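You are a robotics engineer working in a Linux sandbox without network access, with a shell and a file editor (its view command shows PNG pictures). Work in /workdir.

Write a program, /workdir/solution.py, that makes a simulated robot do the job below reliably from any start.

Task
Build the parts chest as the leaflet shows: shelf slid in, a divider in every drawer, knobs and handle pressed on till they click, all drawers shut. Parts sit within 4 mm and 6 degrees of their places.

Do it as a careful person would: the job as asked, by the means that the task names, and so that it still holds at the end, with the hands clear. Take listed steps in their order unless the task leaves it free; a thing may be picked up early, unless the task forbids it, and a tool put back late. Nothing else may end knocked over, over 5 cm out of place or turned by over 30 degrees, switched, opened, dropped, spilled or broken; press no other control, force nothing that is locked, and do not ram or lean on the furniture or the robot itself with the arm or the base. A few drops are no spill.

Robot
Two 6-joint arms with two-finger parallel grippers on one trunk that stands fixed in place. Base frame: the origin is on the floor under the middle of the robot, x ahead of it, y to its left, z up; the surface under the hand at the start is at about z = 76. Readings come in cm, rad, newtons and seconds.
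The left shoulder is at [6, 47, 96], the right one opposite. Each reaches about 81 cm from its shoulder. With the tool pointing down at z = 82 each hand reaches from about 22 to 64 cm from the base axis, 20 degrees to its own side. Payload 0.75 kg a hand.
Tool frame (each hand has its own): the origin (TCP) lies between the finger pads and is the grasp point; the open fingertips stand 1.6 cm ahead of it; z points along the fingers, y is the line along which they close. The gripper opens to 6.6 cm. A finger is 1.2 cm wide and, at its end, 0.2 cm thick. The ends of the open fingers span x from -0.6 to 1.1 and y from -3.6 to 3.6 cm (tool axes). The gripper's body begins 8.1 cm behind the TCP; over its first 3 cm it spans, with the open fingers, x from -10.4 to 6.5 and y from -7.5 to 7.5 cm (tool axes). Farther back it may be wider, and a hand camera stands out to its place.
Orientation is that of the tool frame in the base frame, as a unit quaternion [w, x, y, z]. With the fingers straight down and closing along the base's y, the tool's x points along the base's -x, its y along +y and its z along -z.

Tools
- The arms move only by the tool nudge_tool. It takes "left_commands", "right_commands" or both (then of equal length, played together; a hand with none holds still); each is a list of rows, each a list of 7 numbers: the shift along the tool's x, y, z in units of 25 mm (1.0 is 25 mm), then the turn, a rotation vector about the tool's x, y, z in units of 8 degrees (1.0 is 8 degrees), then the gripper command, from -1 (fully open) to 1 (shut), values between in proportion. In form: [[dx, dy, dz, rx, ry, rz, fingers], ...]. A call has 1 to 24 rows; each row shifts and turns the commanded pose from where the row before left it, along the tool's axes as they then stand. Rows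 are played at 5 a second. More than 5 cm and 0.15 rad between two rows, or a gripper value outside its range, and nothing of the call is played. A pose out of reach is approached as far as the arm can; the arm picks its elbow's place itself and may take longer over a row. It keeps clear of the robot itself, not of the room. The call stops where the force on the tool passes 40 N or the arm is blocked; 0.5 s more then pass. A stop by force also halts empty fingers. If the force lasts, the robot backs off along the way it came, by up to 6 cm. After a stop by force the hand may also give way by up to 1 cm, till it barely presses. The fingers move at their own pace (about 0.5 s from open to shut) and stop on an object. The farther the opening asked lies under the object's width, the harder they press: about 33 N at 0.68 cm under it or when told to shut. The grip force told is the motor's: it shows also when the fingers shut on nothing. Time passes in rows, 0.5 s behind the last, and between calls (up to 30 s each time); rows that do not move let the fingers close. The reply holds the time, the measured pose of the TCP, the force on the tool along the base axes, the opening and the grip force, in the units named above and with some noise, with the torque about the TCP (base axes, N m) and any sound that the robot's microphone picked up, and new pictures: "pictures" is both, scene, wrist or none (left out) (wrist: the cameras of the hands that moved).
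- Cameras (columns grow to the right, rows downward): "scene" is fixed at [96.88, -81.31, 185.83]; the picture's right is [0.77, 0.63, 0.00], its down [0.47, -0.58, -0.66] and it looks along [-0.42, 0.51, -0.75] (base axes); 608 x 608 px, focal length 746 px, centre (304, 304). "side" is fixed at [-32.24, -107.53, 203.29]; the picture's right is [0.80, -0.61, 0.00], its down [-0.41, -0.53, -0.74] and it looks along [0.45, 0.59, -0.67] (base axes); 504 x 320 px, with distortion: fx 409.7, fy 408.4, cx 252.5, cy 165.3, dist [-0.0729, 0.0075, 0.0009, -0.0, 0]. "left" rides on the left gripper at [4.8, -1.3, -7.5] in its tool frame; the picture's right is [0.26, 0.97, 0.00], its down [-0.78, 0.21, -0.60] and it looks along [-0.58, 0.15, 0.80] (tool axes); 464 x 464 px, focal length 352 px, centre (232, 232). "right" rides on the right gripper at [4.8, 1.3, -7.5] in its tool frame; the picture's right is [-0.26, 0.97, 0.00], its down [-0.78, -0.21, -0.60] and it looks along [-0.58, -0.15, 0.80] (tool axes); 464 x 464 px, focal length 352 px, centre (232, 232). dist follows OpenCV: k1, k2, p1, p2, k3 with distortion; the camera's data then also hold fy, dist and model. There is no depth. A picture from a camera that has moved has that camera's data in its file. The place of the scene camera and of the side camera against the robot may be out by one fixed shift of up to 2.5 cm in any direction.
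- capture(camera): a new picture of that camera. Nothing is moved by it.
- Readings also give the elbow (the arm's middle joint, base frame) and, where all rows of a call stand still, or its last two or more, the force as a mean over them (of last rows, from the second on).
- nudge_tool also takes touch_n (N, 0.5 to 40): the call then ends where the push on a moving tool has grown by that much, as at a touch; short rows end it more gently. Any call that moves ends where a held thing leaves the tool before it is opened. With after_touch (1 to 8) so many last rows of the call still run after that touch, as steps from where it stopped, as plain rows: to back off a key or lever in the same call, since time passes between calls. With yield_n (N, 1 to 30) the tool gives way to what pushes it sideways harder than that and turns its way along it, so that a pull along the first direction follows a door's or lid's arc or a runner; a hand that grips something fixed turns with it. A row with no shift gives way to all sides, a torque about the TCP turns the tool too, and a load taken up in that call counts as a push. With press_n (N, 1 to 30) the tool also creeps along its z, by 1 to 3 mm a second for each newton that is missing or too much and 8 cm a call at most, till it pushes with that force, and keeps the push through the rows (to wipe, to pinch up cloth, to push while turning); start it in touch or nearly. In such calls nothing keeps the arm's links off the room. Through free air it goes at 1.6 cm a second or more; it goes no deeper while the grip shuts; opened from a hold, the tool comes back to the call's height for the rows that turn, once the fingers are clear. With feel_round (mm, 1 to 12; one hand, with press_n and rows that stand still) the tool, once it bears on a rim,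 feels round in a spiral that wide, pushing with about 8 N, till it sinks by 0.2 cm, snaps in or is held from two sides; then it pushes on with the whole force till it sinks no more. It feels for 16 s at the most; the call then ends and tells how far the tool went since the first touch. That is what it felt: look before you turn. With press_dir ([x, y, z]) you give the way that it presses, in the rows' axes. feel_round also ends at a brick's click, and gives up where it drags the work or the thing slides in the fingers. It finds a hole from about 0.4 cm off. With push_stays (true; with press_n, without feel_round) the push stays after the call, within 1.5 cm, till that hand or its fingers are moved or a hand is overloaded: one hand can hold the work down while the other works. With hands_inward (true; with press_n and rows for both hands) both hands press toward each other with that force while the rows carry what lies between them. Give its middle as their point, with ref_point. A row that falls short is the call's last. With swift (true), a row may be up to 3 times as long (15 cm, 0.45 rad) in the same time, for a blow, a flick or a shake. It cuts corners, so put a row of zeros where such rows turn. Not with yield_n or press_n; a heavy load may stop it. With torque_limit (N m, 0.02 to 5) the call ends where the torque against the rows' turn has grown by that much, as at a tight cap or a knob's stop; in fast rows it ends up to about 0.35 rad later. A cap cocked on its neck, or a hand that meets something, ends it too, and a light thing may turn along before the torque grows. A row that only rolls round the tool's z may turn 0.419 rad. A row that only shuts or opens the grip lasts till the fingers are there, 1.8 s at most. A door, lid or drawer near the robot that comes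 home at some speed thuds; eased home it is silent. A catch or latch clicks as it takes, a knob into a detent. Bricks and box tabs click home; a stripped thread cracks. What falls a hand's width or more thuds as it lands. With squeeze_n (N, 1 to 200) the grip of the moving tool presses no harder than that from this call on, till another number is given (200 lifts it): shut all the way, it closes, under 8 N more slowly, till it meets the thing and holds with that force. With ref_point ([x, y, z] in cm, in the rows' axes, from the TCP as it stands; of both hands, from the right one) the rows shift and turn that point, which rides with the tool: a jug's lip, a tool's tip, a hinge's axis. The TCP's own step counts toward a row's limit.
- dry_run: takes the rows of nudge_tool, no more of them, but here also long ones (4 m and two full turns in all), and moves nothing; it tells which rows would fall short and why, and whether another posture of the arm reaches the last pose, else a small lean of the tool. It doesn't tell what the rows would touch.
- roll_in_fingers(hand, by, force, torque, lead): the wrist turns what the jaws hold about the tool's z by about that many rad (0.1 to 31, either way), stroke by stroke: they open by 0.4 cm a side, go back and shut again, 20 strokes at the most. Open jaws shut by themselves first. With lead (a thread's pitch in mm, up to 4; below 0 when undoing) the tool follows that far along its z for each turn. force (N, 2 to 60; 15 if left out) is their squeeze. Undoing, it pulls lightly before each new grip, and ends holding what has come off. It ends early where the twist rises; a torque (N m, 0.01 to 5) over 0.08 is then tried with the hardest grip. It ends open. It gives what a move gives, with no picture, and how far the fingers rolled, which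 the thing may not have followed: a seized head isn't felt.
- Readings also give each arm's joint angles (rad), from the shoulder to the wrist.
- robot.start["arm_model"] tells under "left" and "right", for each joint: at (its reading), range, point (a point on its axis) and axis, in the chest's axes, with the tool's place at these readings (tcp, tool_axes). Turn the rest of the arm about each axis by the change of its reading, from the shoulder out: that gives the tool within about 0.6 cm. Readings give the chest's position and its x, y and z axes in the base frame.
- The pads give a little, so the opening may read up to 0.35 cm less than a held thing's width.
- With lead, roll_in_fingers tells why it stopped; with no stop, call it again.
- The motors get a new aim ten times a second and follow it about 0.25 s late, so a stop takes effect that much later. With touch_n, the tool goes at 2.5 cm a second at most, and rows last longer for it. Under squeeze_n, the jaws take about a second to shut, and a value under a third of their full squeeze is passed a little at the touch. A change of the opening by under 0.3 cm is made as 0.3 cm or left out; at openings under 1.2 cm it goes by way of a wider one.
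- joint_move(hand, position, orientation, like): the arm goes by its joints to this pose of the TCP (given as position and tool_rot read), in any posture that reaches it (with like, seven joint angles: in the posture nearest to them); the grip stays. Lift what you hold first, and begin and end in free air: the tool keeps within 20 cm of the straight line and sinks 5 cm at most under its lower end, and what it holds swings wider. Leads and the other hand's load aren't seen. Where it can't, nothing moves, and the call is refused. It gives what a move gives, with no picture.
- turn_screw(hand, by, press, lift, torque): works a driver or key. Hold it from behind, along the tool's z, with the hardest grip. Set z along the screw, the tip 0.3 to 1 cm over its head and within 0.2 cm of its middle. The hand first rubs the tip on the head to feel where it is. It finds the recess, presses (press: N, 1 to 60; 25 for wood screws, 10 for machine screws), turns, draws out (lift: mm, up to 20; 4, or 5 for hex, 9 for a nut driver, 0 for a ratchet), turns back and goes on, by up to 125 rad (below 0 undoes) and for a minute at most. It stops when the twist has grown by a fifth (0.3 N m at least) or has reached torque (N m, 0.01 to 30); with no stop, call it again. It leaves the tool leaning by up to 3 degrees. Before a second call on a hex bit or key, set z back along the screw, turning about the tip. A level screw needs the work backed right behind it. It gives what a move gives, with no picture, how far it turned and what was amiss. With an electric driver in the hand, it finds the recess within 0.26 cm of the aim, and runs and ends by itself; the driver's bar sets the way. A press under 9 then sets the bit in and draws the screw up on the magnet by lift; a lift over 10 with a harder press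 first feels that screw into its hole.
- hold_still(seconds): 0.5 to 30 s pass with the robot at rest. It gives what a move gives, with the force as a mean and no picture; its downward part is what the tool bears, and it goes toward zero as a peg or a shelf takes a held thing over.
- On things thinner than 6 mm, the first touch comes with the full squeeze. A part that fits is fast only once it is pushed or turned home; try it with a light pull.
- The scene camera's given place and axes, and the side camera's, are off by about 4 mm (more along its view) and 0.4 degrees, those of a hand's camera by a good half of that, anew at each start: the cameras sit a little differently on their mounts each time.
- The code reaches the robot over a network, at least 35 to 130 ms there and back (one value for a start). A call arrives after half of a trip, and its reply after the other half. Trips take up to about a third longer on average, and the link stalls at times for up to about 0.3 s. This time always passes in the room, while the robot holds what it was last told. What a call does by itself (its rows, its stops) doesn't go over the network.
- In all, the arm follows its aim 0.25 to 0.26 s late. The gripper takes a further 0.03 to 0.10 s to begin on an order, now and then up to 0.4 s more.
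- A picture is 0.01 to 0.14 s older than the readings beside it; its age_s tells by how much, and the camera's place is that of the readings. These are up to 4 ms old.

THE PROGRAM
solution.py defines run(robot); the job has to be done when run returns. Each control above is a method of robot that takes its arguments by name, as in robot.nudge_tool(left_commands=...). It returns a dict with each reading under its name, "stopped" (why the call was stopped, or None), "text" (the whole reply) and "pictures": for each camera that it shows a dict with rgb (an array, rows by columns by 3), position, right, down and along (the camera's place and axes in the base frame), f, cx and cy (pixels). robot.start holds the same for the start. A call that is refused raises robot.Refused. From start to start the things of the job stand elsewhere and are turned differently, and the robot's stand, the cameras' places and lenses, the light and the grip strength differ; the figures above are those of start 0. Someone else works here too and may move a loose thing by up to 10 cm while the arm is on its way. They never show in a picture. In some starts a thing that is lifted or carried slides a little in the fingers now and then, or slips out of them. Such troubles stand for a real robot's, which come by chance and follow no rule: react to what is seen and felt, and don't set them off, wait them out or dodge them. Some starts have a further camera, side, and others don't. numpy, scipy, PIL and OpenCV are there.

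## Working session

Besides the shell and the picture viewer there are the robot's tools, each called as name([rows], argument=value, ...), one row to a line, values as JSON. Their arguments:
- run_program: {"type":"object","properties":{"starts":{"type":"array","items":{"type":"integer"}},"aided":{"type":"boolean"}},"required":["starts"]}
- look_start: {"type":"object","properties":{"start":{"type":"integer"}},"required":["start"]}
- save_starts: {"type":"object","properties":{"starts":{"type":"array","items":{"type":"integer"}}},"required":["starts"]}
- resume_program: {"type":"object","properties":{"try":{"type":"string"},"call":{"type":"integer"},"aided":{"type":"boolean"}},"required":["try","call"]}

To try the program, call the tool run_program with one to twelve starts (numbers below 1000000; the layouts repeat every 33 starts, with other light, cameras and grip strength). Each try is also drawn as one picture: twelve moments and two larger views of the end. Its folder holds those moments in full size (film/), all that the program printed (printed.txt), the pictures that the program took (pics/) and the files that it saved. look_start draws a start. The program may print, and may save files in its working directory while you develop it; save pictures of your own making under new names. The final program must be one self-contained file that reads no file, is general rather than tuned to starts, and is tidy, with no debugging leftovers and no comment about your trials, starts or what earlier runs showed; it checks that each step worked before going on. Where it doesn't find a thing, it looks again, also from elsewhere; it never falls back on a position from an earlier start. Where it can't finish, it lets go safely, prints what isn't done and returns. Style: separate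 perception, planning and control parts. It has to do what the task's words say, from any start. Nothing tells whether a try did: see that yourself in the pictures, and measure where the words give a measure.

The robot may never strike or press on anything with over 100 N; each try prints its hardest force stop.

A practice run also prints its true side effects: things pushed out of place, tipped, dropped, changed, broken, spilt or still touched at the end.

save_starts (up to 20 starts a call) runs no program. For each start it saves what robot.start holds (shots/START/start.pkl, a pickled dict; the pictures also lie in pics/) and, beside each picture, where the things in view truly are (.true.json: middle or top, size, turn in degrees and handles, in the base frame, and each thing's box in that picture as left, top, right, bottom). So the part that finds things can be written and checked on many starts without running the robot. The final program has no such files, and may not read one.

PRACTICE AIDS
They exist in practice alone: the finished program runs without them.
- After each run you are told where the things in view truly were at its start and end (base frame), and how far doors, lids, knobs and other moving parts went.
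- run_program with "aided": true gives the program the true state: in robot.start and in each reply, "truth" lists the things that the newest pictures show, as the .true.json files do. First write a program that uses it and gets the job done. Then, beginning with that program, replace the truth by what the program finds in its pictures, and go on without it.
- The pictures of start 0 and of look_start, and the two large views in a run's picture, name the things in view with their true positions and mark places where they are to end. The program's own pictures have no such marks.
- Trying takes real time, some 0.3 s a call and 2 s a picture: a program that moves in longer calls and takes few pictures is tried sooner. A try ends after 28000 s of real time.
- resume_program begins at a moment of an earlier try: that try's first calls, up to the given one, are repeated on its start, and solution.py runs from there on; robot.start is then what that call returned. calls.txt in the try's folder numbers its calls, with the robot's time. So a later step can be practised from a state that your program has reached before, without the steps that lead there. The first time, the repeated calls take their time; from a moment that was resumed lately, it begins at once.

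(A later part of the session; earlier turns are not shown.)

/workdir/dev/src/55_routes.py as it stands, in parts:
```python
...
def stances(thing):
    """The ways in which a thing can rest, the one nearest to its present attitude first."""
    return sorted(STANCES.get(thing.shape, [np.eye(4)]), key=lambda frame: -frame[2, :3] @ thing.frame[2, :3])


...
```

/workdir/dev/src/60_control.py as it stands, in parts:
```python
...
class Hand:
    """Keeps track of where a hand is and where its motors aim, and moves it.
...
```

```bash
cd /workdir/dev
for n in 9 18 20 6; do grep -B2 "^LIFT" ../v/sim$n.txt | grep "TAKE\|PUT\|LIFT" | sed -E 's/ +/ /g' | cut -c1-120; echo; done
```

```text
PUT case [ 49.9 -12. 76. 0. 0. ]
LIFT 2.0 over 0.0 n6
PUT case [ 55.9 -22. 76. -60. 0. ]
LIFT 2.0 over 3.6 n14
PUT case [ 53.9 -2. 76. -30. 0. ]
LIFT 2.0 over 0.0 n9

PUT case [49.9 -6. 76. 90. 0. ]
LIFT 5.5 over 1.6 n17
PUT case [51.9 4. 76. 15. 0. ]
LIFT 2.0 over 1.2 n15
PUT case [55.9 -2. 76. 60. 0. ]
LIFT 2.0 over 0.0 n9
PUT case [57.9 8. 76. 0. 0. ]
LIFT 2.0 over 0.0 n10

PUT case [ 57.55 -12. 76. -30. 0. ]
LIFT 2.0 over 1.6 n27
PUT case [ 57.55 -4. 76. -15. 0. ]
LIFT 2.0 over 0.0 n5
PUT case [ 47.55 2. 76. -15. 0. ]
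LIFT 2.0 over 0.0 n6

PUT case [54.25 -6. 76. 90. 0. ]
LIFT 5.5 over 0.0 n16
PUT case [56.25 -4. 76. 15. 0. ]
LIFT 2.0 over 0.0 n13
PUT case [52.25 6. 76. 0. 0. ]
LIFT 2.0 over 0.0 n6
```

```bash
cd /workdir/dev; wc -l src/*
```

```text
    19 src/00_head.py
   129 src/10_geometry.py
   136 src/20_kinematics.py
   185 src/25_shapes.py
   194 src/30_views.py
   201 src/40_edges.py
   267 src/45_finding.py
   128 src/47_stock.py
    50 src/48_closeup.py
    76 src/50_relief.py
    94 src/52_grips.py
   258 src/55_routes.py
   207 src/56_paths.py
   129 src/57_fittings.py
   111 src/58_stations.py
   212 src/60_control.py
   332 src/70_skills.py
   161 src/75_docking.py
   272 src/80_job.py
  3161 total
```

```bash
cd /workdir/dev; cat src/56*
```

```text
# ---------------------------------------------------------------------------
# Planning: the hands' paths. A path is three lists of legs of tool poses: rising, crossing and landing.
# ---------------------------------------------------------------------------

HAND_MARGINS, LOAD_MARGINS = (1.4, 0.6), (2.0, 1.4, 0.6)
CARRY_HEIGHTS = np.array([2.0, 3.4, 5.5, 7.0, 9.0, 11.0, 13.0, 16.0, 20.0])
# The margins that a level carry may keep from things, each with its cost in centimetres of height
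CARRY_MARGINS = {1.8: 0.0, 1.1: 2.2, 0.6: 6.0}
CASE_DROOP = 2.4


def straight(start, end, step=3.5):
    whole = difference(start, end)
    count = int(max(np.linalg.norm(whole[:3]) / step, np.linalg.norm(whole[3:]) / 0.13)) + 1
    return np.array([nudged(start, whole * (index + 1) / count) for index in range(count)])


def sweeps(arm, start, end):
    """Ways between two poses that turn about the vertical, the short and the long way round."""
    turn = end[:3, :3] @ start[:3, :3].T
    short = flat_state(pose(axes=turn))[2]
    tilt = rotation_vector(rot_z(-short) @ turn)
    for angle in (short, short - math.copysign(2 * math.pi, short)):
        count = int(max(distance(start, end) / 3.5, (abs(angle) + np.linalg.norm(tilt)) / 0.13)) + 1
        tools = [pose(start[:3, 3] + share * (end - start)[:3, 3], rot_z(share * angle) @ rotation(share * tilt) @ start[:3, :3])
                 for share in np.arange(1, count) / count]
        yield np.array([arm.within_reach(tool, 59.8) for tool in tools] + [end])


def swing(arm, start, end):
    """The way between two poses on which all joints turn evenly."""
    first, last = arm.solve(start), arm.solve(end)
    if np.isnan([first, last]).any():
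        return end[None]
    count = int(np.sum(np.abs(last - first) * (14, 14, 10, 5, 7, 5))) + 1
    return np.array([arm.forward(first + (last - first) * (index + 1) / count) for index in range(count)])


def halved(start, tools):
    """The poses of a way from a start together with those halfway between them."""
    return np.vstack([tools, (np.vstack([start[None], tools[:-1]]) + tools) / 2])


def body_balls(arm, tool, opening):
    """Centres and radii of balls that cover a hand and, if its arm is given, the forearm."""
    fingers = finger_points(round(opening, 1))
    centres = [apply(tool, BALLS), apply(tool, fingers)]
    radii = [np.full(len(BALLS), BALL_RADIUS), np.zeros(len(fingers))]
    if arm is not None:
        elbow, wrist = arm.chain(arm.solve(tool))[2][2:4]
        centres.append(np.linspace(wrist, elbow, 8))
        radii.append(np.full(8, 4.5))
    return np.vstack(centres), np.concatenate(radii)


def gap_between(first, second):
    (centres_a, radii_a), (centres_b, radii_b) = first, second
    return float(np.nanmin(np.linalg.norm(centres_a[:, None] - centres_b, axis=2) - radii_a[:, None] - radii_b))


def open_paths(arm, relief, start, goal, openings, thing, hold):
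    """Paths that rise, cross straight over the things between and land; the roomy and short ones come first."""
    load = thing and apply(hold, thing.underside)
    brink = min(relief.edge + 3, start[0, 3], goal[0, 3]) - 1 if thing else 0

    def clear(tools, margin, widths=openings):
        free = np.all([relief.clears_hand(tools, width, margin, margin) for width in widths], axis=0)
        if thing:
            free &= relief.clears(tools, load, margin, min(margin, 0.3 + margin / 3)) & (tools[:, 0, 3] > brink * (margin > 1))
        return free

    def stops(end, margin, width):
        """The end and the poses above it that are in free air and in a clear line with it."""
        inward, middle = (unit((aim - end[:3, 3]) * (1, 1, 0)) for aim in (arm.shoulder, 30 * X))
        poses = [arm.within_reach(shifted(end, Z * rise + back)) for rise in (1.5, 3, 5, 8, 12, 17, 24)
                 for back in (0, 5 * inward, 13 * inward, 7 * middle)]
        lines = [straight(end, stop, 1.0) for stop in itertools.compress(poses, clear(np.array(poses), margin))]
        return ([end] * bool(clear(end[None], margin)[0])
                + [line[-1] for line in lines if arm.glides(line) and clear(line[1:], 0.0, [width]).all()])

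    def length(pair):
        corners = (start, *pair, goal)
        aslant = sum(np.linalg.norm((stop - end)[:2, 3]) for stop, end in zip(pair, (start, goal)))
        return aslant + sum(1.5 * math.sqrt(gone) + gone for gone in map(distance, corners, corners[1:]))

    for margin in LOAD_MARGINS if thing else HAND_MARGINS:
        pairs = itertools.product(stops(start, margin, openings[0]), stops(goal, margin, openings[-1]))
        for up, over in sorted(pairs, key=length):
            swings = [] if thing and thing.shape is DRAWER else [swing(arm, up, over)]
            for middle in itertools.chain(sweeps(arm, up, over), swings):
                if clear(halved(up, middle), margin).all() and arm.glides(np.vstack([up[None], middle])):
                    yield [straight(start, up)] * (up is not start), [middle], [straight(over, goal)] * (over is not goal)


def lattice_route(joints, source, target):
    """The shortest chain of cells through a lattice of joint angles that are NaN where it is barred; or None."""
    cells = np.arange(joints[..., 0].size).reshape(joints.shape[:3])
    links = []
    for step in list(itertools.product((-1, 0, 1), repeat=3))[:13]:
        near = np.abs(joints - np.roll(joints, step, (0, 1, 2))).max(-1) < 0.5
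        links.append((np.full(near.sum(), np.linalg.norm(step)), cells[near], np.roll(cells, step, (0, 1, 2))[near]))
    lengths, firsts, seconds = map(np.concatenate, zip(*links))
    graph = sparse.csr_matrix((lengths, (firsts, seconds)), (cells.size, cells.size))
    onward = csgraph.dijkstra(graph, directed=False, indices=cells[target], return_predecessors=True)[1]
    chain = [cells[source]]
    while onward[chain[-1]] >= 0:
        chain.append(onward[chain[-1]])
    return chain if chain[-1] == cells[target] else None


class Carry:
    """Paths on which a thing is held level and as low as can be, going round things rather than over them.

    A state is the thing's x, y and yaw. The case hangs askew, and needs more room below it.
    """

    def __init__(self, arm, relief, opening, thing, hold):
        self.arm, self.relief, self.opening, self.thing, self.grasp = arm, relief, opening, thing, inverse(hold)

    def needed(self, states, margin):
        """The height that keeps a margin from the things in each state."""
        frames, droop = flat_poses(states.reshape(-1, 3)), CASE_DROOP * (self.thing.shape is CASE)
        return np.maximum(self.relief.rise(frames, self.thing.underside, margin, floor=0.8, droop=droop),
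                          self.relief.hand_rise(frames @ self.grasp, self.opening, margin, 0.6)).reshape(states.shape[:-1])

    def raised(self, states, height):
        """The tool's poses at a height, or as high as the arm gets, and their heights."""
        tools = flat_poses(states) @ self.grasp
        heights = np.minimum(height, self.arm.headroom(tools))
        return shifted(tools, heights[..., None] * Z), heights

    def lattice(self, first, last):
        """A lattice of states, well on the bench, and the cells in it that stand for two states."""
        brink = self.relief.edge + self.thing.shape.high[:2].min() + 1.5
        low, high = np.minimum(first, last) - (2, 16, 0), np.maximum(first, last) + (2, 16, 0)
        axes = (np.arange(min(brink - 2, low[0]), max(68, high[0] + 2), 2.0), np.arange(low[1], high[1], 2.0),
                np.arange(-180, 180, 15) * DEG)
        states = np.stack(np.meshgrid(*axes, indexing="ij"), -1)
        ends = [tuple(np.abs(axis - value).argmin() for axis, value in zip(axes, end)) for end in (first, last)]
        states[ends[0]], states[ends[1]] = first, last
        near_ends = np.min([np.linalg.norm(states[..., :2] - end[:2], axis=-1) for end in (first, last)], axis=0) < 4.5
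        allowed = (states[..., 0] > brink - 0.1) | near_ends
        allowed[0] = allowed[:, 0] = False
        return states, allowed, *ends

    def profile(self, route, margin, ends):
        """Heights along a route that only rise and then only fall, from and to at least those of its ends."""
        needs = np.pad(self.needed(route, margin), 1)
        levels = CARRY_HEIGHTS[np.searchsorted(CARRY_HEIGHTS[:-1], np.max([needs[:-2], needs[1:-1], needs[2:]], axis=0))]
        levels[[0, -1]] = np.maximum(levels[[0, -1]], ends)
        return np.minimum(np.maximum.accumulate(levels), np.maximum.accumulate(levels[::-1])[::-1])

    def legs(self, route, margin):
        """A route of states and heights in as few straight legs as stay clear."""
        legs = []
        while len(route) > 1:
            for skip in range(len(route) - 1, 0, -1):
                change = route[skip] - route[0]
                count = int(max(np.linalg.norm(change[[0, 1, 3]]) / 3.2, abs(change[2]) / 0.13)) + 1
                line = np.linspace(route[0], route[skip], 2 * count + 1)
                tools, heights = self.raised(line[:, :3], line[:, 3])
                if np.all(self.needed(line[:, :3], margin) <= heights) and self.arm.glides(tools[::2]):
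                    break
            legs.append(tools[2::2])
            route = route[skip:]
        return legs

    def paths(self, start, goal):
        frames = [tool @ inverse(self.grasp) for tool in (start, goal)]
        ends = np.array([flat_state(frame) for frame in frames])
        states, allowed, source, target = self.lattice(*ends)
        needs = functools.lru_cache(lambda margin: self.needed(states, margin))
        weight = 4 if self.thing.shape is CASE else 1
        for margin, height in sorted(itertools.product(CARRY_MARGINS, CARRY_HEIGHTS),
                                     key=lambda pair: CARRY_MARGINS[pair[0]] + weight * pair[1]):
            if np.any(self.needed(ends, margin) > self.raised(ends, height)[1]):
                continue
            tools, heights = self.raised(states, height)
            joints = self.arm.solve(tools)
            joints[~allowed | (needs(margin) > heights) | (self.arm.room(joints) < 0.03) | (joints[..., 4] < 0.12)] = np.nan
            chain = lattice_route(joints, source, target)
            if chain:
                route = np.vstack([ends[0], states.reshape(-1, 3)[chain[1:-1]], ends[1]])
                route[:, 2] = np.unwrap(route[:, 2])
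                levels = self.profile(route, margin, [frame[2, 3] - TABLE_Z for frame in frames])
                up, over = self.raised(ends, levels[[0, -1]])[0]
                path = [straight(start, up)], self.legs(np.c_[route, levels], margin), [straight(over, goal)]
                if self.arm.glides(np.vstack(sum(path, []))):
                    yield path


def plan_path(arm, relief, other, start, goal, openings, thing=None, hold=None):
    """A path from start to goal that keeps off the balls of the other arm.

    The fingers go from the first opening to the second on the crossing. hold is the frame of the thing in the hand.
    """
    def gap(tools):
        return min(gap_between(body_balls(arm, tool, max(openings)), other) for tool in tools)

    paths = open_paths(arm, relief, start, goal, openings, thing, hold)
    if thing and thing.shape in (CASE, SHELF, DRAWER) and min((tool @ hold)[2, 2] for tool in (start, goal)) > 0.8:
        paths = itertools.chain(Carry(arm, relief, openings[0], thing, hold).paths(start, goal), paths)
    least_gap = min(3.0, gap([start, goal]) - 0.5)
    for path in paths:
        if gap(np.vstack(sum(path, []))) > least_gap:
            return path
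    raise NoWay(f"no clear path for the {arm.side} hand")
```

```bash
cd /workdir/dev; cat src/00* src/10* src/25* src/40* 
```

```text
"""Builds the parts chest: shelf, six dividers, six knobs, six drawers and the handle, in this order."""

import collections
import contextlib
import copy
import functools
import itertools
import math

import cv2
import numpy as np
from scipy import sparse
from scipy.sparse import csgraph

cv2.setNumThreads(1)


class Failure(Exception):
    """A step did not work."""
# ---------------------------------------------------------------------------
# Geometry: poses are 4 x 4 matrices, lengths are in cm, angles in rad
# ---------------------------------------------------------------------------

X, Y, Z = np.eye(3)
DEG = math.pi / 180
TABLE_Z = 76.0


def rotation(vector):
    return cv2.Rodrigues(np.asarray(vector, float))[0]


def rotation_vector(matrix):
    axis = 0.5 * np.array([matrix[2, 1] - matrix[1, 2], matrix[0, 2] - matrix[2, 0],
                           matrix[1, 0] - matrix[0, 1]])
    sine, cosine = np.linalg.norm(axis), 0.5 * (np.trace(matrix) - 1)
    if cosine < -0.99:
        return cv2.Rodrigues(np.ascontiguousarray(matrix))[0].ravel()
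    return axis * (math.atan2(sine, cosine) / sine if sine > 1e-9 else 1.0)


def quaternion_matrix(q):
    w, x, y, z = np.asarray(q, float) / np.linalg.norm(q)
    return np.array([[1 - 2 * (y * y + z * z), 2 * (x * y - w * z), 2 * (x * z + w * y)],
                     [2 * (x * y + w * z), 1 - 2 * (x * x + z * z), 2 * (y * z - w * x)],
                     [2 * (x * z - w * y), 2 * (y * z + w * x), 1 - 2 * (x * x + y * y)]])


def rot_x(angle):
    c, s = math.cos(angle), math.sin(angle)
    return np.array([[1.0, 0, 0], [0, c, -s], [0, s, c]])


def rot_y(angle):
    c, s = math.cos(angle), math.sin(angle)
    return np.array([[c, 0, s], [0, 1.0, 0], [-s, 0, c]])


def rot_z(angle):
    c, s = math.cos(angle), math.sin(angle)
    return np.array([[c, -s, 0], [s, c, 0], [0, 0, 1.0]])


def pose(position=(0, 0, 0), axes=None):
    result = np.eye(4)
    result[:3, 3] = position
    if axes is not None:
        result[:3, :3] = axes
    return result


def flat_pose(x, y, yaw, z=TABLE_Z):
    return pose((x, y, z), rot_z(yaw))


def flat_poses(states):
    """Frames on the bench for an array of (x, y, yaw)."""
    x, y, yaw = np.moveaxis(states, -1, 0)
    frames = np.tile(pose(Z * TABLE_Z), (*x.shape, 1, 1))
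    frames[..., 0, 0] = frames[..., 1, 1] = np.cos(yaw)
    frames[..., 1, 0], frames[..., 0, 1] = np.sin(yaw), -np.sin(yaw)
    frames[..., 0, 3], frames[..., 1, 3] = x, y
    return frames


def flat_state(frame):
    return np.array([frame[0, 3], frame[1, 3], math.atan2(frame[1, 0] - frame[0, 1], frame[0, 0] + frame[1, 1])])


def inverse(frame):
    return pose(-frame[:3, :3].T @ frame[:3, 3], frame[:3, :3].T)


def apply(frame, points):
    return np.asarray(points, float) @ frame[:3, :3].T + frame[:3, 3]


def apply_each(frames, points):
    """The points as each of many frames places them."""
    return (frames[:, :3, :3] @ points.T + frames[:, :3, 3:]).transpose(0, 2, 1)


def shifted(frames, offset):
    result = np.array(frames)
    result[..., :3, 3] += offset
    return result


def turned(frame, angle=math.pi):
    return frame @ pose(axes=rot_z(angle))


def distance(first, second):
    return float(np.linalg.norm(first[:3, 3] - second[:3, 3]))


def nudged(frame, twist):
    """The frame shifted and turned about its own origin, both along the outer axes."""
    return pose(frame[:3, 3] + twist[:3], rotation(twist[3:]) @ frame[:3, :3])


def difference(start, end):
    """The twist for which nudged(start, twist) is end."""
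    return np.r_[end[:3, 3] - start[:3, 3], rotation_vector(end[:3, :3] @ start[:3, :3].T)]


def along_bench(start, end):
    """The start moved to the end as far as sliding and turning on a level does that."""
    return nudged(start, difference(start, end) * (1, 1, 0, 0, 0, 1))


def ramp(values, start, end):
    return np.clip((values - start) / (end - start), 0, 1)


def unit(vector):
    return np.asarray(vector, float) / np.linalg.norm(vector)


def cross(a, b):
    return np.stack([a[..., 1] * b[..., 2] - a[..., 2] * b[..., 1],
                     a[..., 2] * b[..., 0] - a[..., 0] * b[..., 2],
                     a[..., 0] * b[..., 1] - a[..., 1] * b[..., 0]], -1)


def tool_axes(yaw=0.0, pitch=0.0, lean=0.0):
    """Fingers down, the camera looking toward yaw; pitch swings them that way, lean to its left."""
    return rot_z(yaw) @ rot_x(lean) @ rot_y(-pitch) @ np.diag([-1.0, 1.0, -1.0])
# ---------------------------------------------------------------------------
# The parts' shapes. A part's x runs from its front to its back, its z upward.
# ---------------------------------------------------------------------------


class Shape:
    """Solid boxes, and the edges that show in pictures, cut into short pieces.

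    An edge is (start, end, radius); one with a radius is the axis of a rod whose outline shows.
    A lump is a cloud of points on a round body whose outline shows.
    """

    def __init__(self, name, boxes, edges, piece=1.0, opaque=True, lumps=()):
        self.name, self.opaque, self.lumps = name, opaque, list(lumps)
        bounds = np.sort(np.array(boxes, float).reshape(-1, 3, 2), axis=2)
        self.centres, self.halves = bounds.mean(2), np.diff(bounds, axis=2)[..., 0] / 2
        self.low, self.high = bounds[..., 0].min(0, initial=0), bounds[..., 1].max(0, initial=0)
        self.middle = (self.low + self.high) / 2
        pieces = []
        for start, end, radius in edges:
            start, end = np.array(start, float), np.array(end, float)
            count = max(1, round(np.linalg.norm(end - start) / piece))
            pieces += [np.r_[start + (end - start) * (index + 0.5) / count, (end - start) / count, side]
                       for index in range(count) for side in {radius, -radius}]
        pieces = np.reshape(pieces, (-1, 7))
        self.points, self.spans, self.radii = pieces[:, :3], pieces[:, 3:6], pieces[:, 6]

    def underside(self):
        """Points on the bottom and round the top of the box that holds the shape."""
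        xs, ys = (np.linspace(low, high, int((high - low) / 1.6) + 2) for low, high in zip(self.low, self.high[:2]))
        return np.array([(x, y, self.low[2]) for x in xs for y in ys]
                        + [(x, y, self.high[2]) for x in xs[[0, -1]] for y in ys[[0, -1]]])

    def joined(self, other, offset, marked=True):
        """This shape with another set square into it, whose edges count only if it is marked."""
        whole = copy.copy(self)
        if other.opaque:
            whole.centres = np.vstack([self.centres, other.centres + offset])
            whole.halves = np.vstack([self.halves, other.halves])
        if marked:
            whole.points = np.vstack([self.points, other.points + offset])
            whole.spans, whole.radii = np.vstack([self.spans, other.spans]), np.r_[self.radii, other.radii]
            whole.lumps = self.lumps + [lump + offset for lump in other.lumps]
        return whole


def strokes(*points, radius=0.0):
    return [(start, end, radius) for start, end in zip(points, points[1:])]


def loop(*points):
    return strokes(*points, points[0])


def level_loop(x0, x1, half_width, z):
    return loop((x0, -half_width, z), (x1, -half_width, z), (x1, half_width, z), (x0, half_width, z))


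def circle(centre, radius, u, v, count=10):
    reach = radius * (1 + 3.3 / count ** 2)
    return loop(*[centre + reach * (math.cos(angle) * u + math.sin(angle) * v)
                  for angle in np.arange(count) * 2 * math.pi / count])


def lathed(*profile):
    return np.array([(x, radius * math.cos(angle), radius * math.sin(angle))
                     for x, radius in profile for angle in np.arange(0, 360, 15) * DEG])


def both_sides(edges):
    flip = np.array([1, -1, 1])
    return edges + [(start * flip, end * flip, radius) for start, end, radius in edges]


def block_edges(half_depth, half_width, height):
    return (level_loop(-half_depth, half_depth, half_width, height)
            + level_loop(-half_depth, half_depth, half_width, 0)
            + both_sides([((x, half_width, 0), (x, half_width, height), 0.0)
                          for x in (-half_depth, half_depth)]))


def paired(x0, x1, y0, y1, z0, z1):
    return [(x0, x1, y0, y1, z0, z1), (x0, x1, -y0, -y1, z0, z1)]


def block(name, half_depth, half_width, height):
    return Shape(name, [(-half_depth, half_depth, -half_width, half_width, 0, height)],
                 block_edges(half_depth, half_width, height))


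CASE_FRONT, CASE_FLOOR, CASE_LEDGE, CASE_TOP, SOCKET_TOP = -4.45, 1.35, 5.48, 9.85, 10.7
BAY_PITCH, SOCKET_Y = 5.58, 4.0
SHELF_PLATE, RIB_Y, RIB_TOP = 0.12, 2.79, 1.5
SILL_EDGES = ([edge for z in (1.23, CASE_FLOOR) for edge in strokes((-4.45, -8.35, z), (-4.45, 8.35, z))]
              + both_sides([((-4.33, y, CASE_FLOOR), (-4.33, y, 2.73), 0.0) for y in (2.73, 2.85)]))
CASE = Shape(
    "case",
    [(-4.45, 4.45, -8.5, 8.5, 0, CASE_FLOOR), (-4.45, 4.45, -8.5, 8.5, 9.72, CASE_TOP),
     (4.3, 4.45, -8.5, 8.5, 0, CASE_TOP), *paired(-4.45, 4.45, 8.35, 8.5, 0, CASE_TOP),
     *paired(-0.55, 0.55, 3.45, 4.55, CASE_TOP, SOCKET_TOP)],
    block_edges(4.45, 8.5, CASE_TOP) + SILL_EDGES + strokes((-4.45, -8.35, 9.72), (-4.45, 8.35, 9.72))
    + both_sides(circle((0, SOCKET_Y, SOCKET_TOP), 0.7, X, Y, 8) + circle((0, SOCKET_Y, SOCKET_TOP), 0.35, X, Y, 6)
                 + strokes((0, SOCKET_Y, 10.0), (0, SOCKET_Y, 10.65), radius=0.7)),
    piece=1.4)

SHELF = Shape(
    "shelf",
    [(-4.2, 4.2, -8.2, 8.2, 0, SHELF_PLATE), *paired(-4.2, 4.2, 2.72, 2.84, 0, RIB_TOP)],
    both_sides(strokes((-4.2, 0, SHELF_PLATE), (-4.2, 7.95, SHELF_PLATE), (-3.6, 8.2, SHELF_PLATE),
                       (3.6, 8.2, SHELF_PLATE), (4.2, 7.95, SHELF_PLATE), (4.2, 0, SHELF_PLATE))
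               + strokes((-4.2, 2.72, SHELF_PLATE), (-4.2, 2.72, RIB_TOP), (4.2, 2.72, RIB_TOP),
                         (4.2, 2.72, SHELF_PLATE))
               + strokes((-4.2, 0, 0), (-4.2, 7.95, 0)) + strokes((4.2, 0, 0), (4.2, 7.95, 0))
               + strokes((-4.2, 2.84, SHELF_PLATE), (-4.2, 2.84, RIB_TOP), (4.2, 2.84, RIB_TOP),
                         (4.2, 2.84, SHELF_PLATE))),
    piece=1.3)

DRAWER_END, DRAWER_SIDE, DRAWER_TOP, DRAWER_WALL = 4.16, 2.52, 3.6, 0.12
GROOVE = np.array([0.3, 0.0, DRAWER_WALL])
HOLE = np.array([-DRAWER_END, 0.0, 1.8])
DRAWER = Shape(
    "drawer",
    [(-4.16, 4.16, -2.52, 2.52, 0, 0.12), (-4.16, -4.04, -2.6, 2.6, 0, 3.6), (4.04, 4.16, -2.52, 2.52, 0, 3.6),
     *paired(-4.16, 4.16, 2.4, 2.52, 0, 3.6)],
    [edge for x, y in ((-DRAWER_END, 2.6), (DRAWER_END, DRAWER_SIDE))
     for edge in loop((x, -y, 0), (x, y, 0), (x, y, DRAWER_TOP), (x, -y, DRAWER_TOP))]
    + both_sides([((-4.04, DRAWER_SIDE, z), (DRAWER_END, DRAWER_SIDE, z), 0.0) for z in (0, DRAWER_TOP)])
    + level_loop(-4.04, 4.04, 2.4, DRAWER_TOP) + circle(HOLE, 0.38, Y, Z, 8))

DIVIDER_TOP = 3.2
DIVIDER = Shape(
    "divider",
    [(-0.08, 0.08, -2.35, 2.35, 0, DIVIDER_TOP)],
    [edge for x in (-0.08, 0.08) for edge in loop((x, -2.35, 0), (x, 2.35, 0), (x, 2.35, 3.2), (x, -2.35, 3.2))],
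    piece=0.8)

KNOB_RADIUS, KNOB_LENGTH, PIN_LENGTH = 0.8, 1.6, 0.8
KNOB = Shape(
    "knob", [(-KNOB_LENGTH, 0, -0.8, 0.8, -0.8, 0.8), (0, PIN_LENGTH, -0.3, 0.3, -0.3, 0.3)], [], opaque=False,
    lumps=[lathed((-1.6, 0.66), (-1.53, 0.76), (-1.4, 0.81), (-1.0, 0.82), (-0.55, 0.81), (0, 0.68)),
           lathed((0, 0.31), (0.3, 0.31), (0.6, 0.31), (0.8, 0.18))])

WIRE_RADIUS, COLLAR_RADIUS, BAR_Z, HANDLE_PIN = 0.46, 0.61, 2.55, 0.7
HANDLE = Shape(
    "handle",
    [(-0.46, 0.46, -4.3, 4.3, 2.1, 3.0), *paired(-0.5, 0.5, 3.5, 4.5, 0, 2.6),
     *paired(-0.28, 0.28, 3.72, 4.28, -HANDLE_PIN, 0)],
    both_sides(strokes((0, 0, BAR_Z), (0, 2.8, BAR_Z), (0, 3.4, 2.39), (0, 3.84, 1.95), (0, 4, 1.35), (0, 4, 0.4),
                       radius=WIRE_RADIUS)
               + strokes((0, 4, 0.3), (0, 4, 0), radius=COLLAR_RADIUS)
               + strokes((0, 4, -0.05), (0, 4, -0.5), radius=0.28)),
    piece=0.7, opaque=False)
HANDLE_LYING, HANDLE_STANDING = pose((BAR_Z, 0, 0.62), rot_y(-93.5 * DEG)), pose(Z * HANDLE_PIN)

CASE_MARKS = Shape(
    "floor and ribs", [],
    SILL_EDGES + both_sides(strokes((-4.3, RIB_Y, 2.73), (3.0, RIB_Y, 2.73))
                            + strokes((-4.3, 8.35, CASE_FLOOR), (3.0, 8.35, CASE_FLOOR))), opaque=False)
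DRAWER_MARKS = Shape(
    "hole and groove", [],
    circle(HOLE, 0.38, Y, Z, 10)
    + both_sides([((x, y, 0.6), (x, y, 3.2), 0.0) for x, y in ((0.44, 2.05), (0.72, 2.05), (0.72, 2.4))]),
    opaque=False)

RACK = block("rack", 3.2, 10.1, 1.6)
SLOTS = [pose((0, y, 0.8), rot_z(math.pi / 2)) for y in 3.2 * np.arange(-2.5, 3)]
LONG_STRIP = block("long strip", 2.0, 11.75, 1.2)
SHORT_STRIP = block("short strip", 2.0, 5.5, 1.2)
REST = Shape("rest", [*paired(-4.0, 4.0, 4.3, 5.8, 0, 1.6), (-1.2, 1.2, -4.3, 4.3, 0, 0.8)],
             both_sides(loop((-4, 4.3, 1.6), (4, 4.3, 1.6), (4, 5.8, 1.6), (-4, 5.8, 1.6))))
LEAFLET_LEAN = 22 * DEG
LEAFLET = Shape("leaflet", [(0, 8, -21, 21, -1, 30.6)],
                loop((0, -21, 0.4), (0, 21, 0.4), (0, 21, 30.6), (0, -21, 30.6)), piece=2.5, opaque=False)


@functools.lru_cache
def hand_shape(opening):
    """A hand as it hides things from the other hand's camera."""
    depths = np.array([1.6, 0.6, -0.6, -2.0, -3.6, -7.7])
    low, high, inner, outer = (np.interp(-depths, -FINGER[:, 0], column) for column in FINGER.T[1:])
    fingers = [box for k in range(1, len(depths)) for box in paired(
        low[k] - 0.1, high[k] + 0.1, opening / 2 + inner[k - 1], opening / 2 + outer[k] + 0.1, depths[k], depths[k - 1])]
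    return Shape("hand", fingers + [(-3.9, 2.3, -7.7, 7.7, -10.4, -7.6), (2, 6.7, -3, 3, -10, -7.2),
                                    (-12, -3, -3.2, 3.2, -14.3, -9.5), (-4.1, 3, -3.2, 3.2, -23, -10)], [])
# ---------------------------------------------------------------------------
# Perception: fitting a shape's edges to pictures
# ---------------------------------------------------------------------------

PROFILE = np.arange(-40, 41)
RANDOM = np.random.default_rng(0)
BEARINGS = [*np.eye(3), *-np.eye(3), *map(unit, itertools.product((-1, 1), repeat=3))]


class Solids:
    """The boxes of several placed shapes, for rays and distances."""

    def __init__(self, placed):
        placed = list(placed)
        self.centres = np.reshape([point for shape, frame in placed for point in apply(frame, shape.centres)], (-1, 3))
        self.halves = np.reshape([half for shape, _ in placed for half in shape.halves], (-1, 3))
        self.axes = np.reshape([frame[:3, :3] for shape, frame in placed for _ in shape.halves], (-1, 3, 3))

    def local(self, points, chosen=slice(None)):
        return (points[None] - self.centres[chosen, None]) @ self.axes[chosen]

    def hide(self, eye, points, slack=0.04):
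        """Which points lie behind a box as seen from the eye."""
        start = self.local(eye[None])
        ways = self.local(points) - start + 1e-9
        halves = np.maximum(self.halves - slack, 0.02)[:, None]
        first, second = (-halves - start) / ways, (halves - start) / ways
        enter, leave = np.minimum(first, second).max(2), np.maximum(first, second).min(2)
        return np.any((enter < leave) & (enter < 0.995) & (leave > 0), axis=0)


def lump_outlines(lumps, view):
    """Places and spans of the outlines of round bodies; the nearer ones hide the farther."""
    points, spans, hulls = [], [], []
    for lump in sorted(lumps, key=lambda cloud: np.linalg.norm(cloud.mean(0) - view.camera[:3, 3])):
        pixels = view.project(lump)[0].astype(np.float32)
        order = cv2.convexHull(pixels, returnPoints=False).ravel()
        for first, second in zip(order, np.roll(order, 1)):
            middle = tuple(map(float, (pixels[first] + pixels[second]) / 2))
            if all(cv2.pointPolygonTest(hull, middle, True) < -1 for hull in hulls):
                points.append((lump[first] + lump[second]) / 2)
                spans.append(lump[second] - lump[first])
        hulls.append(pixels[order])
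    return np.array(points), np.array(spans)


def seen_pieces(shape, frame, view, solids):
    """Places and spans of the pieces of a shape's edges that a picture can show."""
    eye = view.camera[:3, 3]
    points, spans = apply(frame, shape.points), shape.spans @ frame[:3, :3].T
    across = cross(spans, points - eye)
    points = points + across * (shape.radii / (np.linalg.norm(across, axis=1) + 1e-9))[:, None]
    if shape.lumps:
        outline = lump_outlines([apply(frame, lump) for lump in shape.lumps], view)
        points, spans = np.vstack([points, outline[0]]), np.vstack([spans, outline[1]])
    seen = view.shows(points) | view.shows_in_hand(points)
    seen[seen] = ~solids.hide(eye, points[seen])
    return points[seen], spans[seen]


def edge_profiles(shape, frame, views, others, ways):
    """For each piece of edge: how edge-like the picture is across it, and how the ways of moving shift it.

    Shifts are in steps of the profile, which are a pixel or less apart for small ways.
    """
    solids = Solids(list(others) + [(shape, frame)] * shape.opaque)
    strengths, slopes, steps = [np.zeros((0, len(PROFILE)))], [np.zeros((0, len(ways)))], [np.zeros(0)]
    for view in views:
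        points, spans = seen_pieces(shape, frame, view, solids)
        pixels = view.project(points)[0]
        along = view.project(points + spans / 2)[0] - view.project(points - spans / 2)[0]
        lengths = np.linalg.norm(along, axis=1)
        long = lengths > 1.5
        if not long.any():
            continue
        points, pixels, along = points[long], pixels[long], along[long]
        normals = along[:, ::-1] * (1, -1) / lengths[long, None]
        moves = ways[:, None, :3] + cross(ways[:, None, 3:], (points - frame[:3, 3])[None])
        slope = 100 * np.sum((view.project(points + moves / 100)[0] - pixels) * normals, axis=2).T
        step = np.maximum(0.4, np.linalg.norm(slope, axis=1) * 2.5 / PROFILE[-1])
        samples = (pixels[:, None, None] + (normals * step[:, None])[:, None, None] * PROFILE[:, None]
                   + along[:, None, None] * np.linspace(-0.4, 0.4, 5)[:, None, None]).astype(np.float32)
        samples = samples.reshape(-1, len(PROFILE), 2)
        tones = cv2.remap(view.tones, samples, None, cv2.INTER_LINEAR, borderMode=cv2.BORDER_REPLICATE)
        change = np.gradient(tones.reshape(len(points), 5, -1, 3).mean(1), axis=1)
        contrast = np.linalg.norm(change, axis=2) / np.minimum(step, 1.0)[:, None]
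        clear = cv2.remap(view.clear, samples, None, cv2.INTER_NEAREST).reshape(len(points), 5, -1).min(1)
        clear[~view.shows(points)] = 1
        strengths.append(np.where(clear > 0, contrast / (contrast + 0.06), 0.3))
        slopes.append(slope / step[:, None])
        steps.append(step)
    return np.vstack(strengths).astype(np.float32), np.vstack(slopes), np.concatenate(steps)


def sample_profiles(strengths, shifts):
    """Each profile's strength at a number of shifts."""
    rows = np.broadcast_to(np.arange(len(strengths), dtype=np.float32)[:, None], shifts.shape)
    return cv2.remap(strengths, (shifts + PROFILE[-1]).astype(np.float32), np.ascontiguousarray(rows),
                     cv2.INTER_LINEAR, borderMode=cv2.BORDER_REPLICATE)


def best_move(strengths, slopes, count):
    """The mix of the ways of moving that lays the pieces on the strongest edges, by an annealed search."""
    size = slopes.shape[1]
    curvature = slopes.T @ slopes / len(slopes)
    guesses = np.vstack([np.zeros(size), RANDOM.normal(size=(3 * count, size))])
    for blur in (4.0, 2.8, 2.0, 1.4, 1.0, 0.7, 0.4, 0.2, 0.1):
        smooth = cv2.GaussianBlur(strengths, (0, 1), max(blur / 2, 0.5))
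        scores = sample_profiles(smooth, slopes @ guesses.T).sum(0) - 0.15 * np.sum(guesses ** 2, axis=1)
        best = guesses[np.argsort(-scores)[:count // 16]]
        stride = np.linalg.cholesky(np.linalg.inv(curvature * size / blur ** 2 + np.eye(size) * 16 / blur))
        guesses = np.vstack([best, np.repeat(best, 15, axis=0) + RANDOM.normal(size=(15 * len(best), size)) @ stride.T])
    return best.mean(0)


def fit_edges(shape, frame, views, ways, others=(), rounds=(1.0, 0.25), count=320):
    """Lays a shape onto its edges in the pictures.

    ways are the twists, one standard deviation long, by which it may be off. Returns the pose,
    the share of the visible pieces that found an edge, and the number of those pieces.
    """
    ways = np.array(ways, float)
    for scale in rounds:
        strengths, slopes, _ = edge_profiles(shape, frame, views, others, ways * scale)
        if len(slopes) < 6:
            return frame, 0.0, 0
        frame = nudged(frame, best_move(strengths, slopes, count) @ ways * scale)
    return (frame, *edge_support(shape, frame, views, others))


def found_edges(strengths):
    """For each profile, how clearly it has an edge in its middle, from 0 to 1."""
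    here = strengths[:, PROFILE[-1] - 2:PROFILE[-1] + 3].max(1)
    return np.clip((here - np.median(strengths, axis=1)) / 0.25, 0, 1)


def edge_support(shape, frame, views, others=()):
    strengths = edge_profiles(shape, frame, views, others, np.zeros((1, 6)))[0]
    return (float(found_edges(strengths).mean()), len(strengths)) if len(strengths) else (0.0, 0)


def fit_widely(shape, frame, views, ways, others=()):
    """Like fit_edges, but a poor fit is tried again from farther off."""
    fit = fit_edges(shape, frame, views, ways, others)
    if fit[1] >= 0.86 or fit[2] < 12:
        return fit
    _, spreads, axes = np.linalg.svd(np.array(ways)[:, :3])
    wider = [fit_edges(shape, shifted(frame, 3.5 * spreads * bearing @ axes), views, ways, others) for bearing in BEARINGS]
    wider.append(fit_edges(shape, frame, views, ways, others, (2.2, 0.6, 0.2), 640))
    return max((wide for wide in wider if wide[1] > fit[1] + 0.08 and wide[2] > 0.6 * fit[2]),
               key=lambda wide: wide[1], default=fit)


def fit_together(sightings):
    """The one mix of ways that best explains several sightings (shape, frame, view, others, ways).

    Each sighting tells how the same ways show in it. Also returns the support and the count of each.
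    """
    measured, qualities = [], []
    for shape, frame, view, others, ways in sightings:
        fitted, support, count = fit_widely(shape, frame, [view], np.linalg.qr(ways, mode="r"), others)
        log("  sighting", shape.name, view.arm.side, dd(frame, fitted), round(support, 2), count)
        shot("s", view, [(shape, fitted)])
        qualities.append((support, count))
        if support > 0.5:
            strengths, slopes, steps = edge_profiles(shape, fitted, [view], others, np.eye(6) / 1000)
            rows = slopes * (1000 / 1.5 * steps * found_edges(strengths))[:, None]
            measured.append((rows @ ways.T, rows @ difference(frame, fitted)))
    mix, trust = np.zeros(len(sightings[0][4])), np.ones(len(measured))
    for _ in range(6):
        mix = np.linalg.solve(np.eye(len(mix)) + sum(t * rows.T @ rows for t, (rows, _) in zip(trust, measured)),
                              0 * mix + sum(t * rows.T @ seen for t, (rows, seen) in zip(trust, measured)))
        trust = [1 / (1 + np.sum((rows @ mix - seen) ** 2) / 10) for rows, seen in measured]
    log("  trust", np.round(trust, 2), round(mix @ mix, 1))
    return mix, qualities


def ways_about(ways, start, end):
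    """Twists about one frame's origin, told about another's."""
    ways = np.array(ways, float)
    return np.c_[ways[:, :3] + cross(ways[:, 3:], end[:3, 3] - start[:3, 3]), ways[:, 3:]]


def free_ways(shift, turn):
    return np.diag([shift] * 3 + [turn] * 3)


def level_ways(shift, turn):
    return [np.r_[X * shift, 0, 0, 0], np.r_[Y * shift, 0, 0, 0], np.r_[0, 0, 0, Z * turn]]


def tilting_ways(lift, tilt):
    return [np.r_[Z * lift, 0, 0, 0], np.r_[0, 0, 0, X * tilt], np.r_[0, 0, 0, Y * tilt]]


def held_ways(tool, frame, slide, swivel):
    """A thing between the pads may slide along them and swivel on them, but hardly move otherwise."""
    x, y, z = tool[:3, :3].T
    lever = frame[:3, 3] - apply(tool, Z * 0.8)
    return ([np.r_[shift, 0, 0, 0] for shift in (x * slide, y * 0.04, z * slide)]
            + [np.r_[cross(turn, lever), turn] for turn in (x * DEG, y * swivel, z * DEG)])
```

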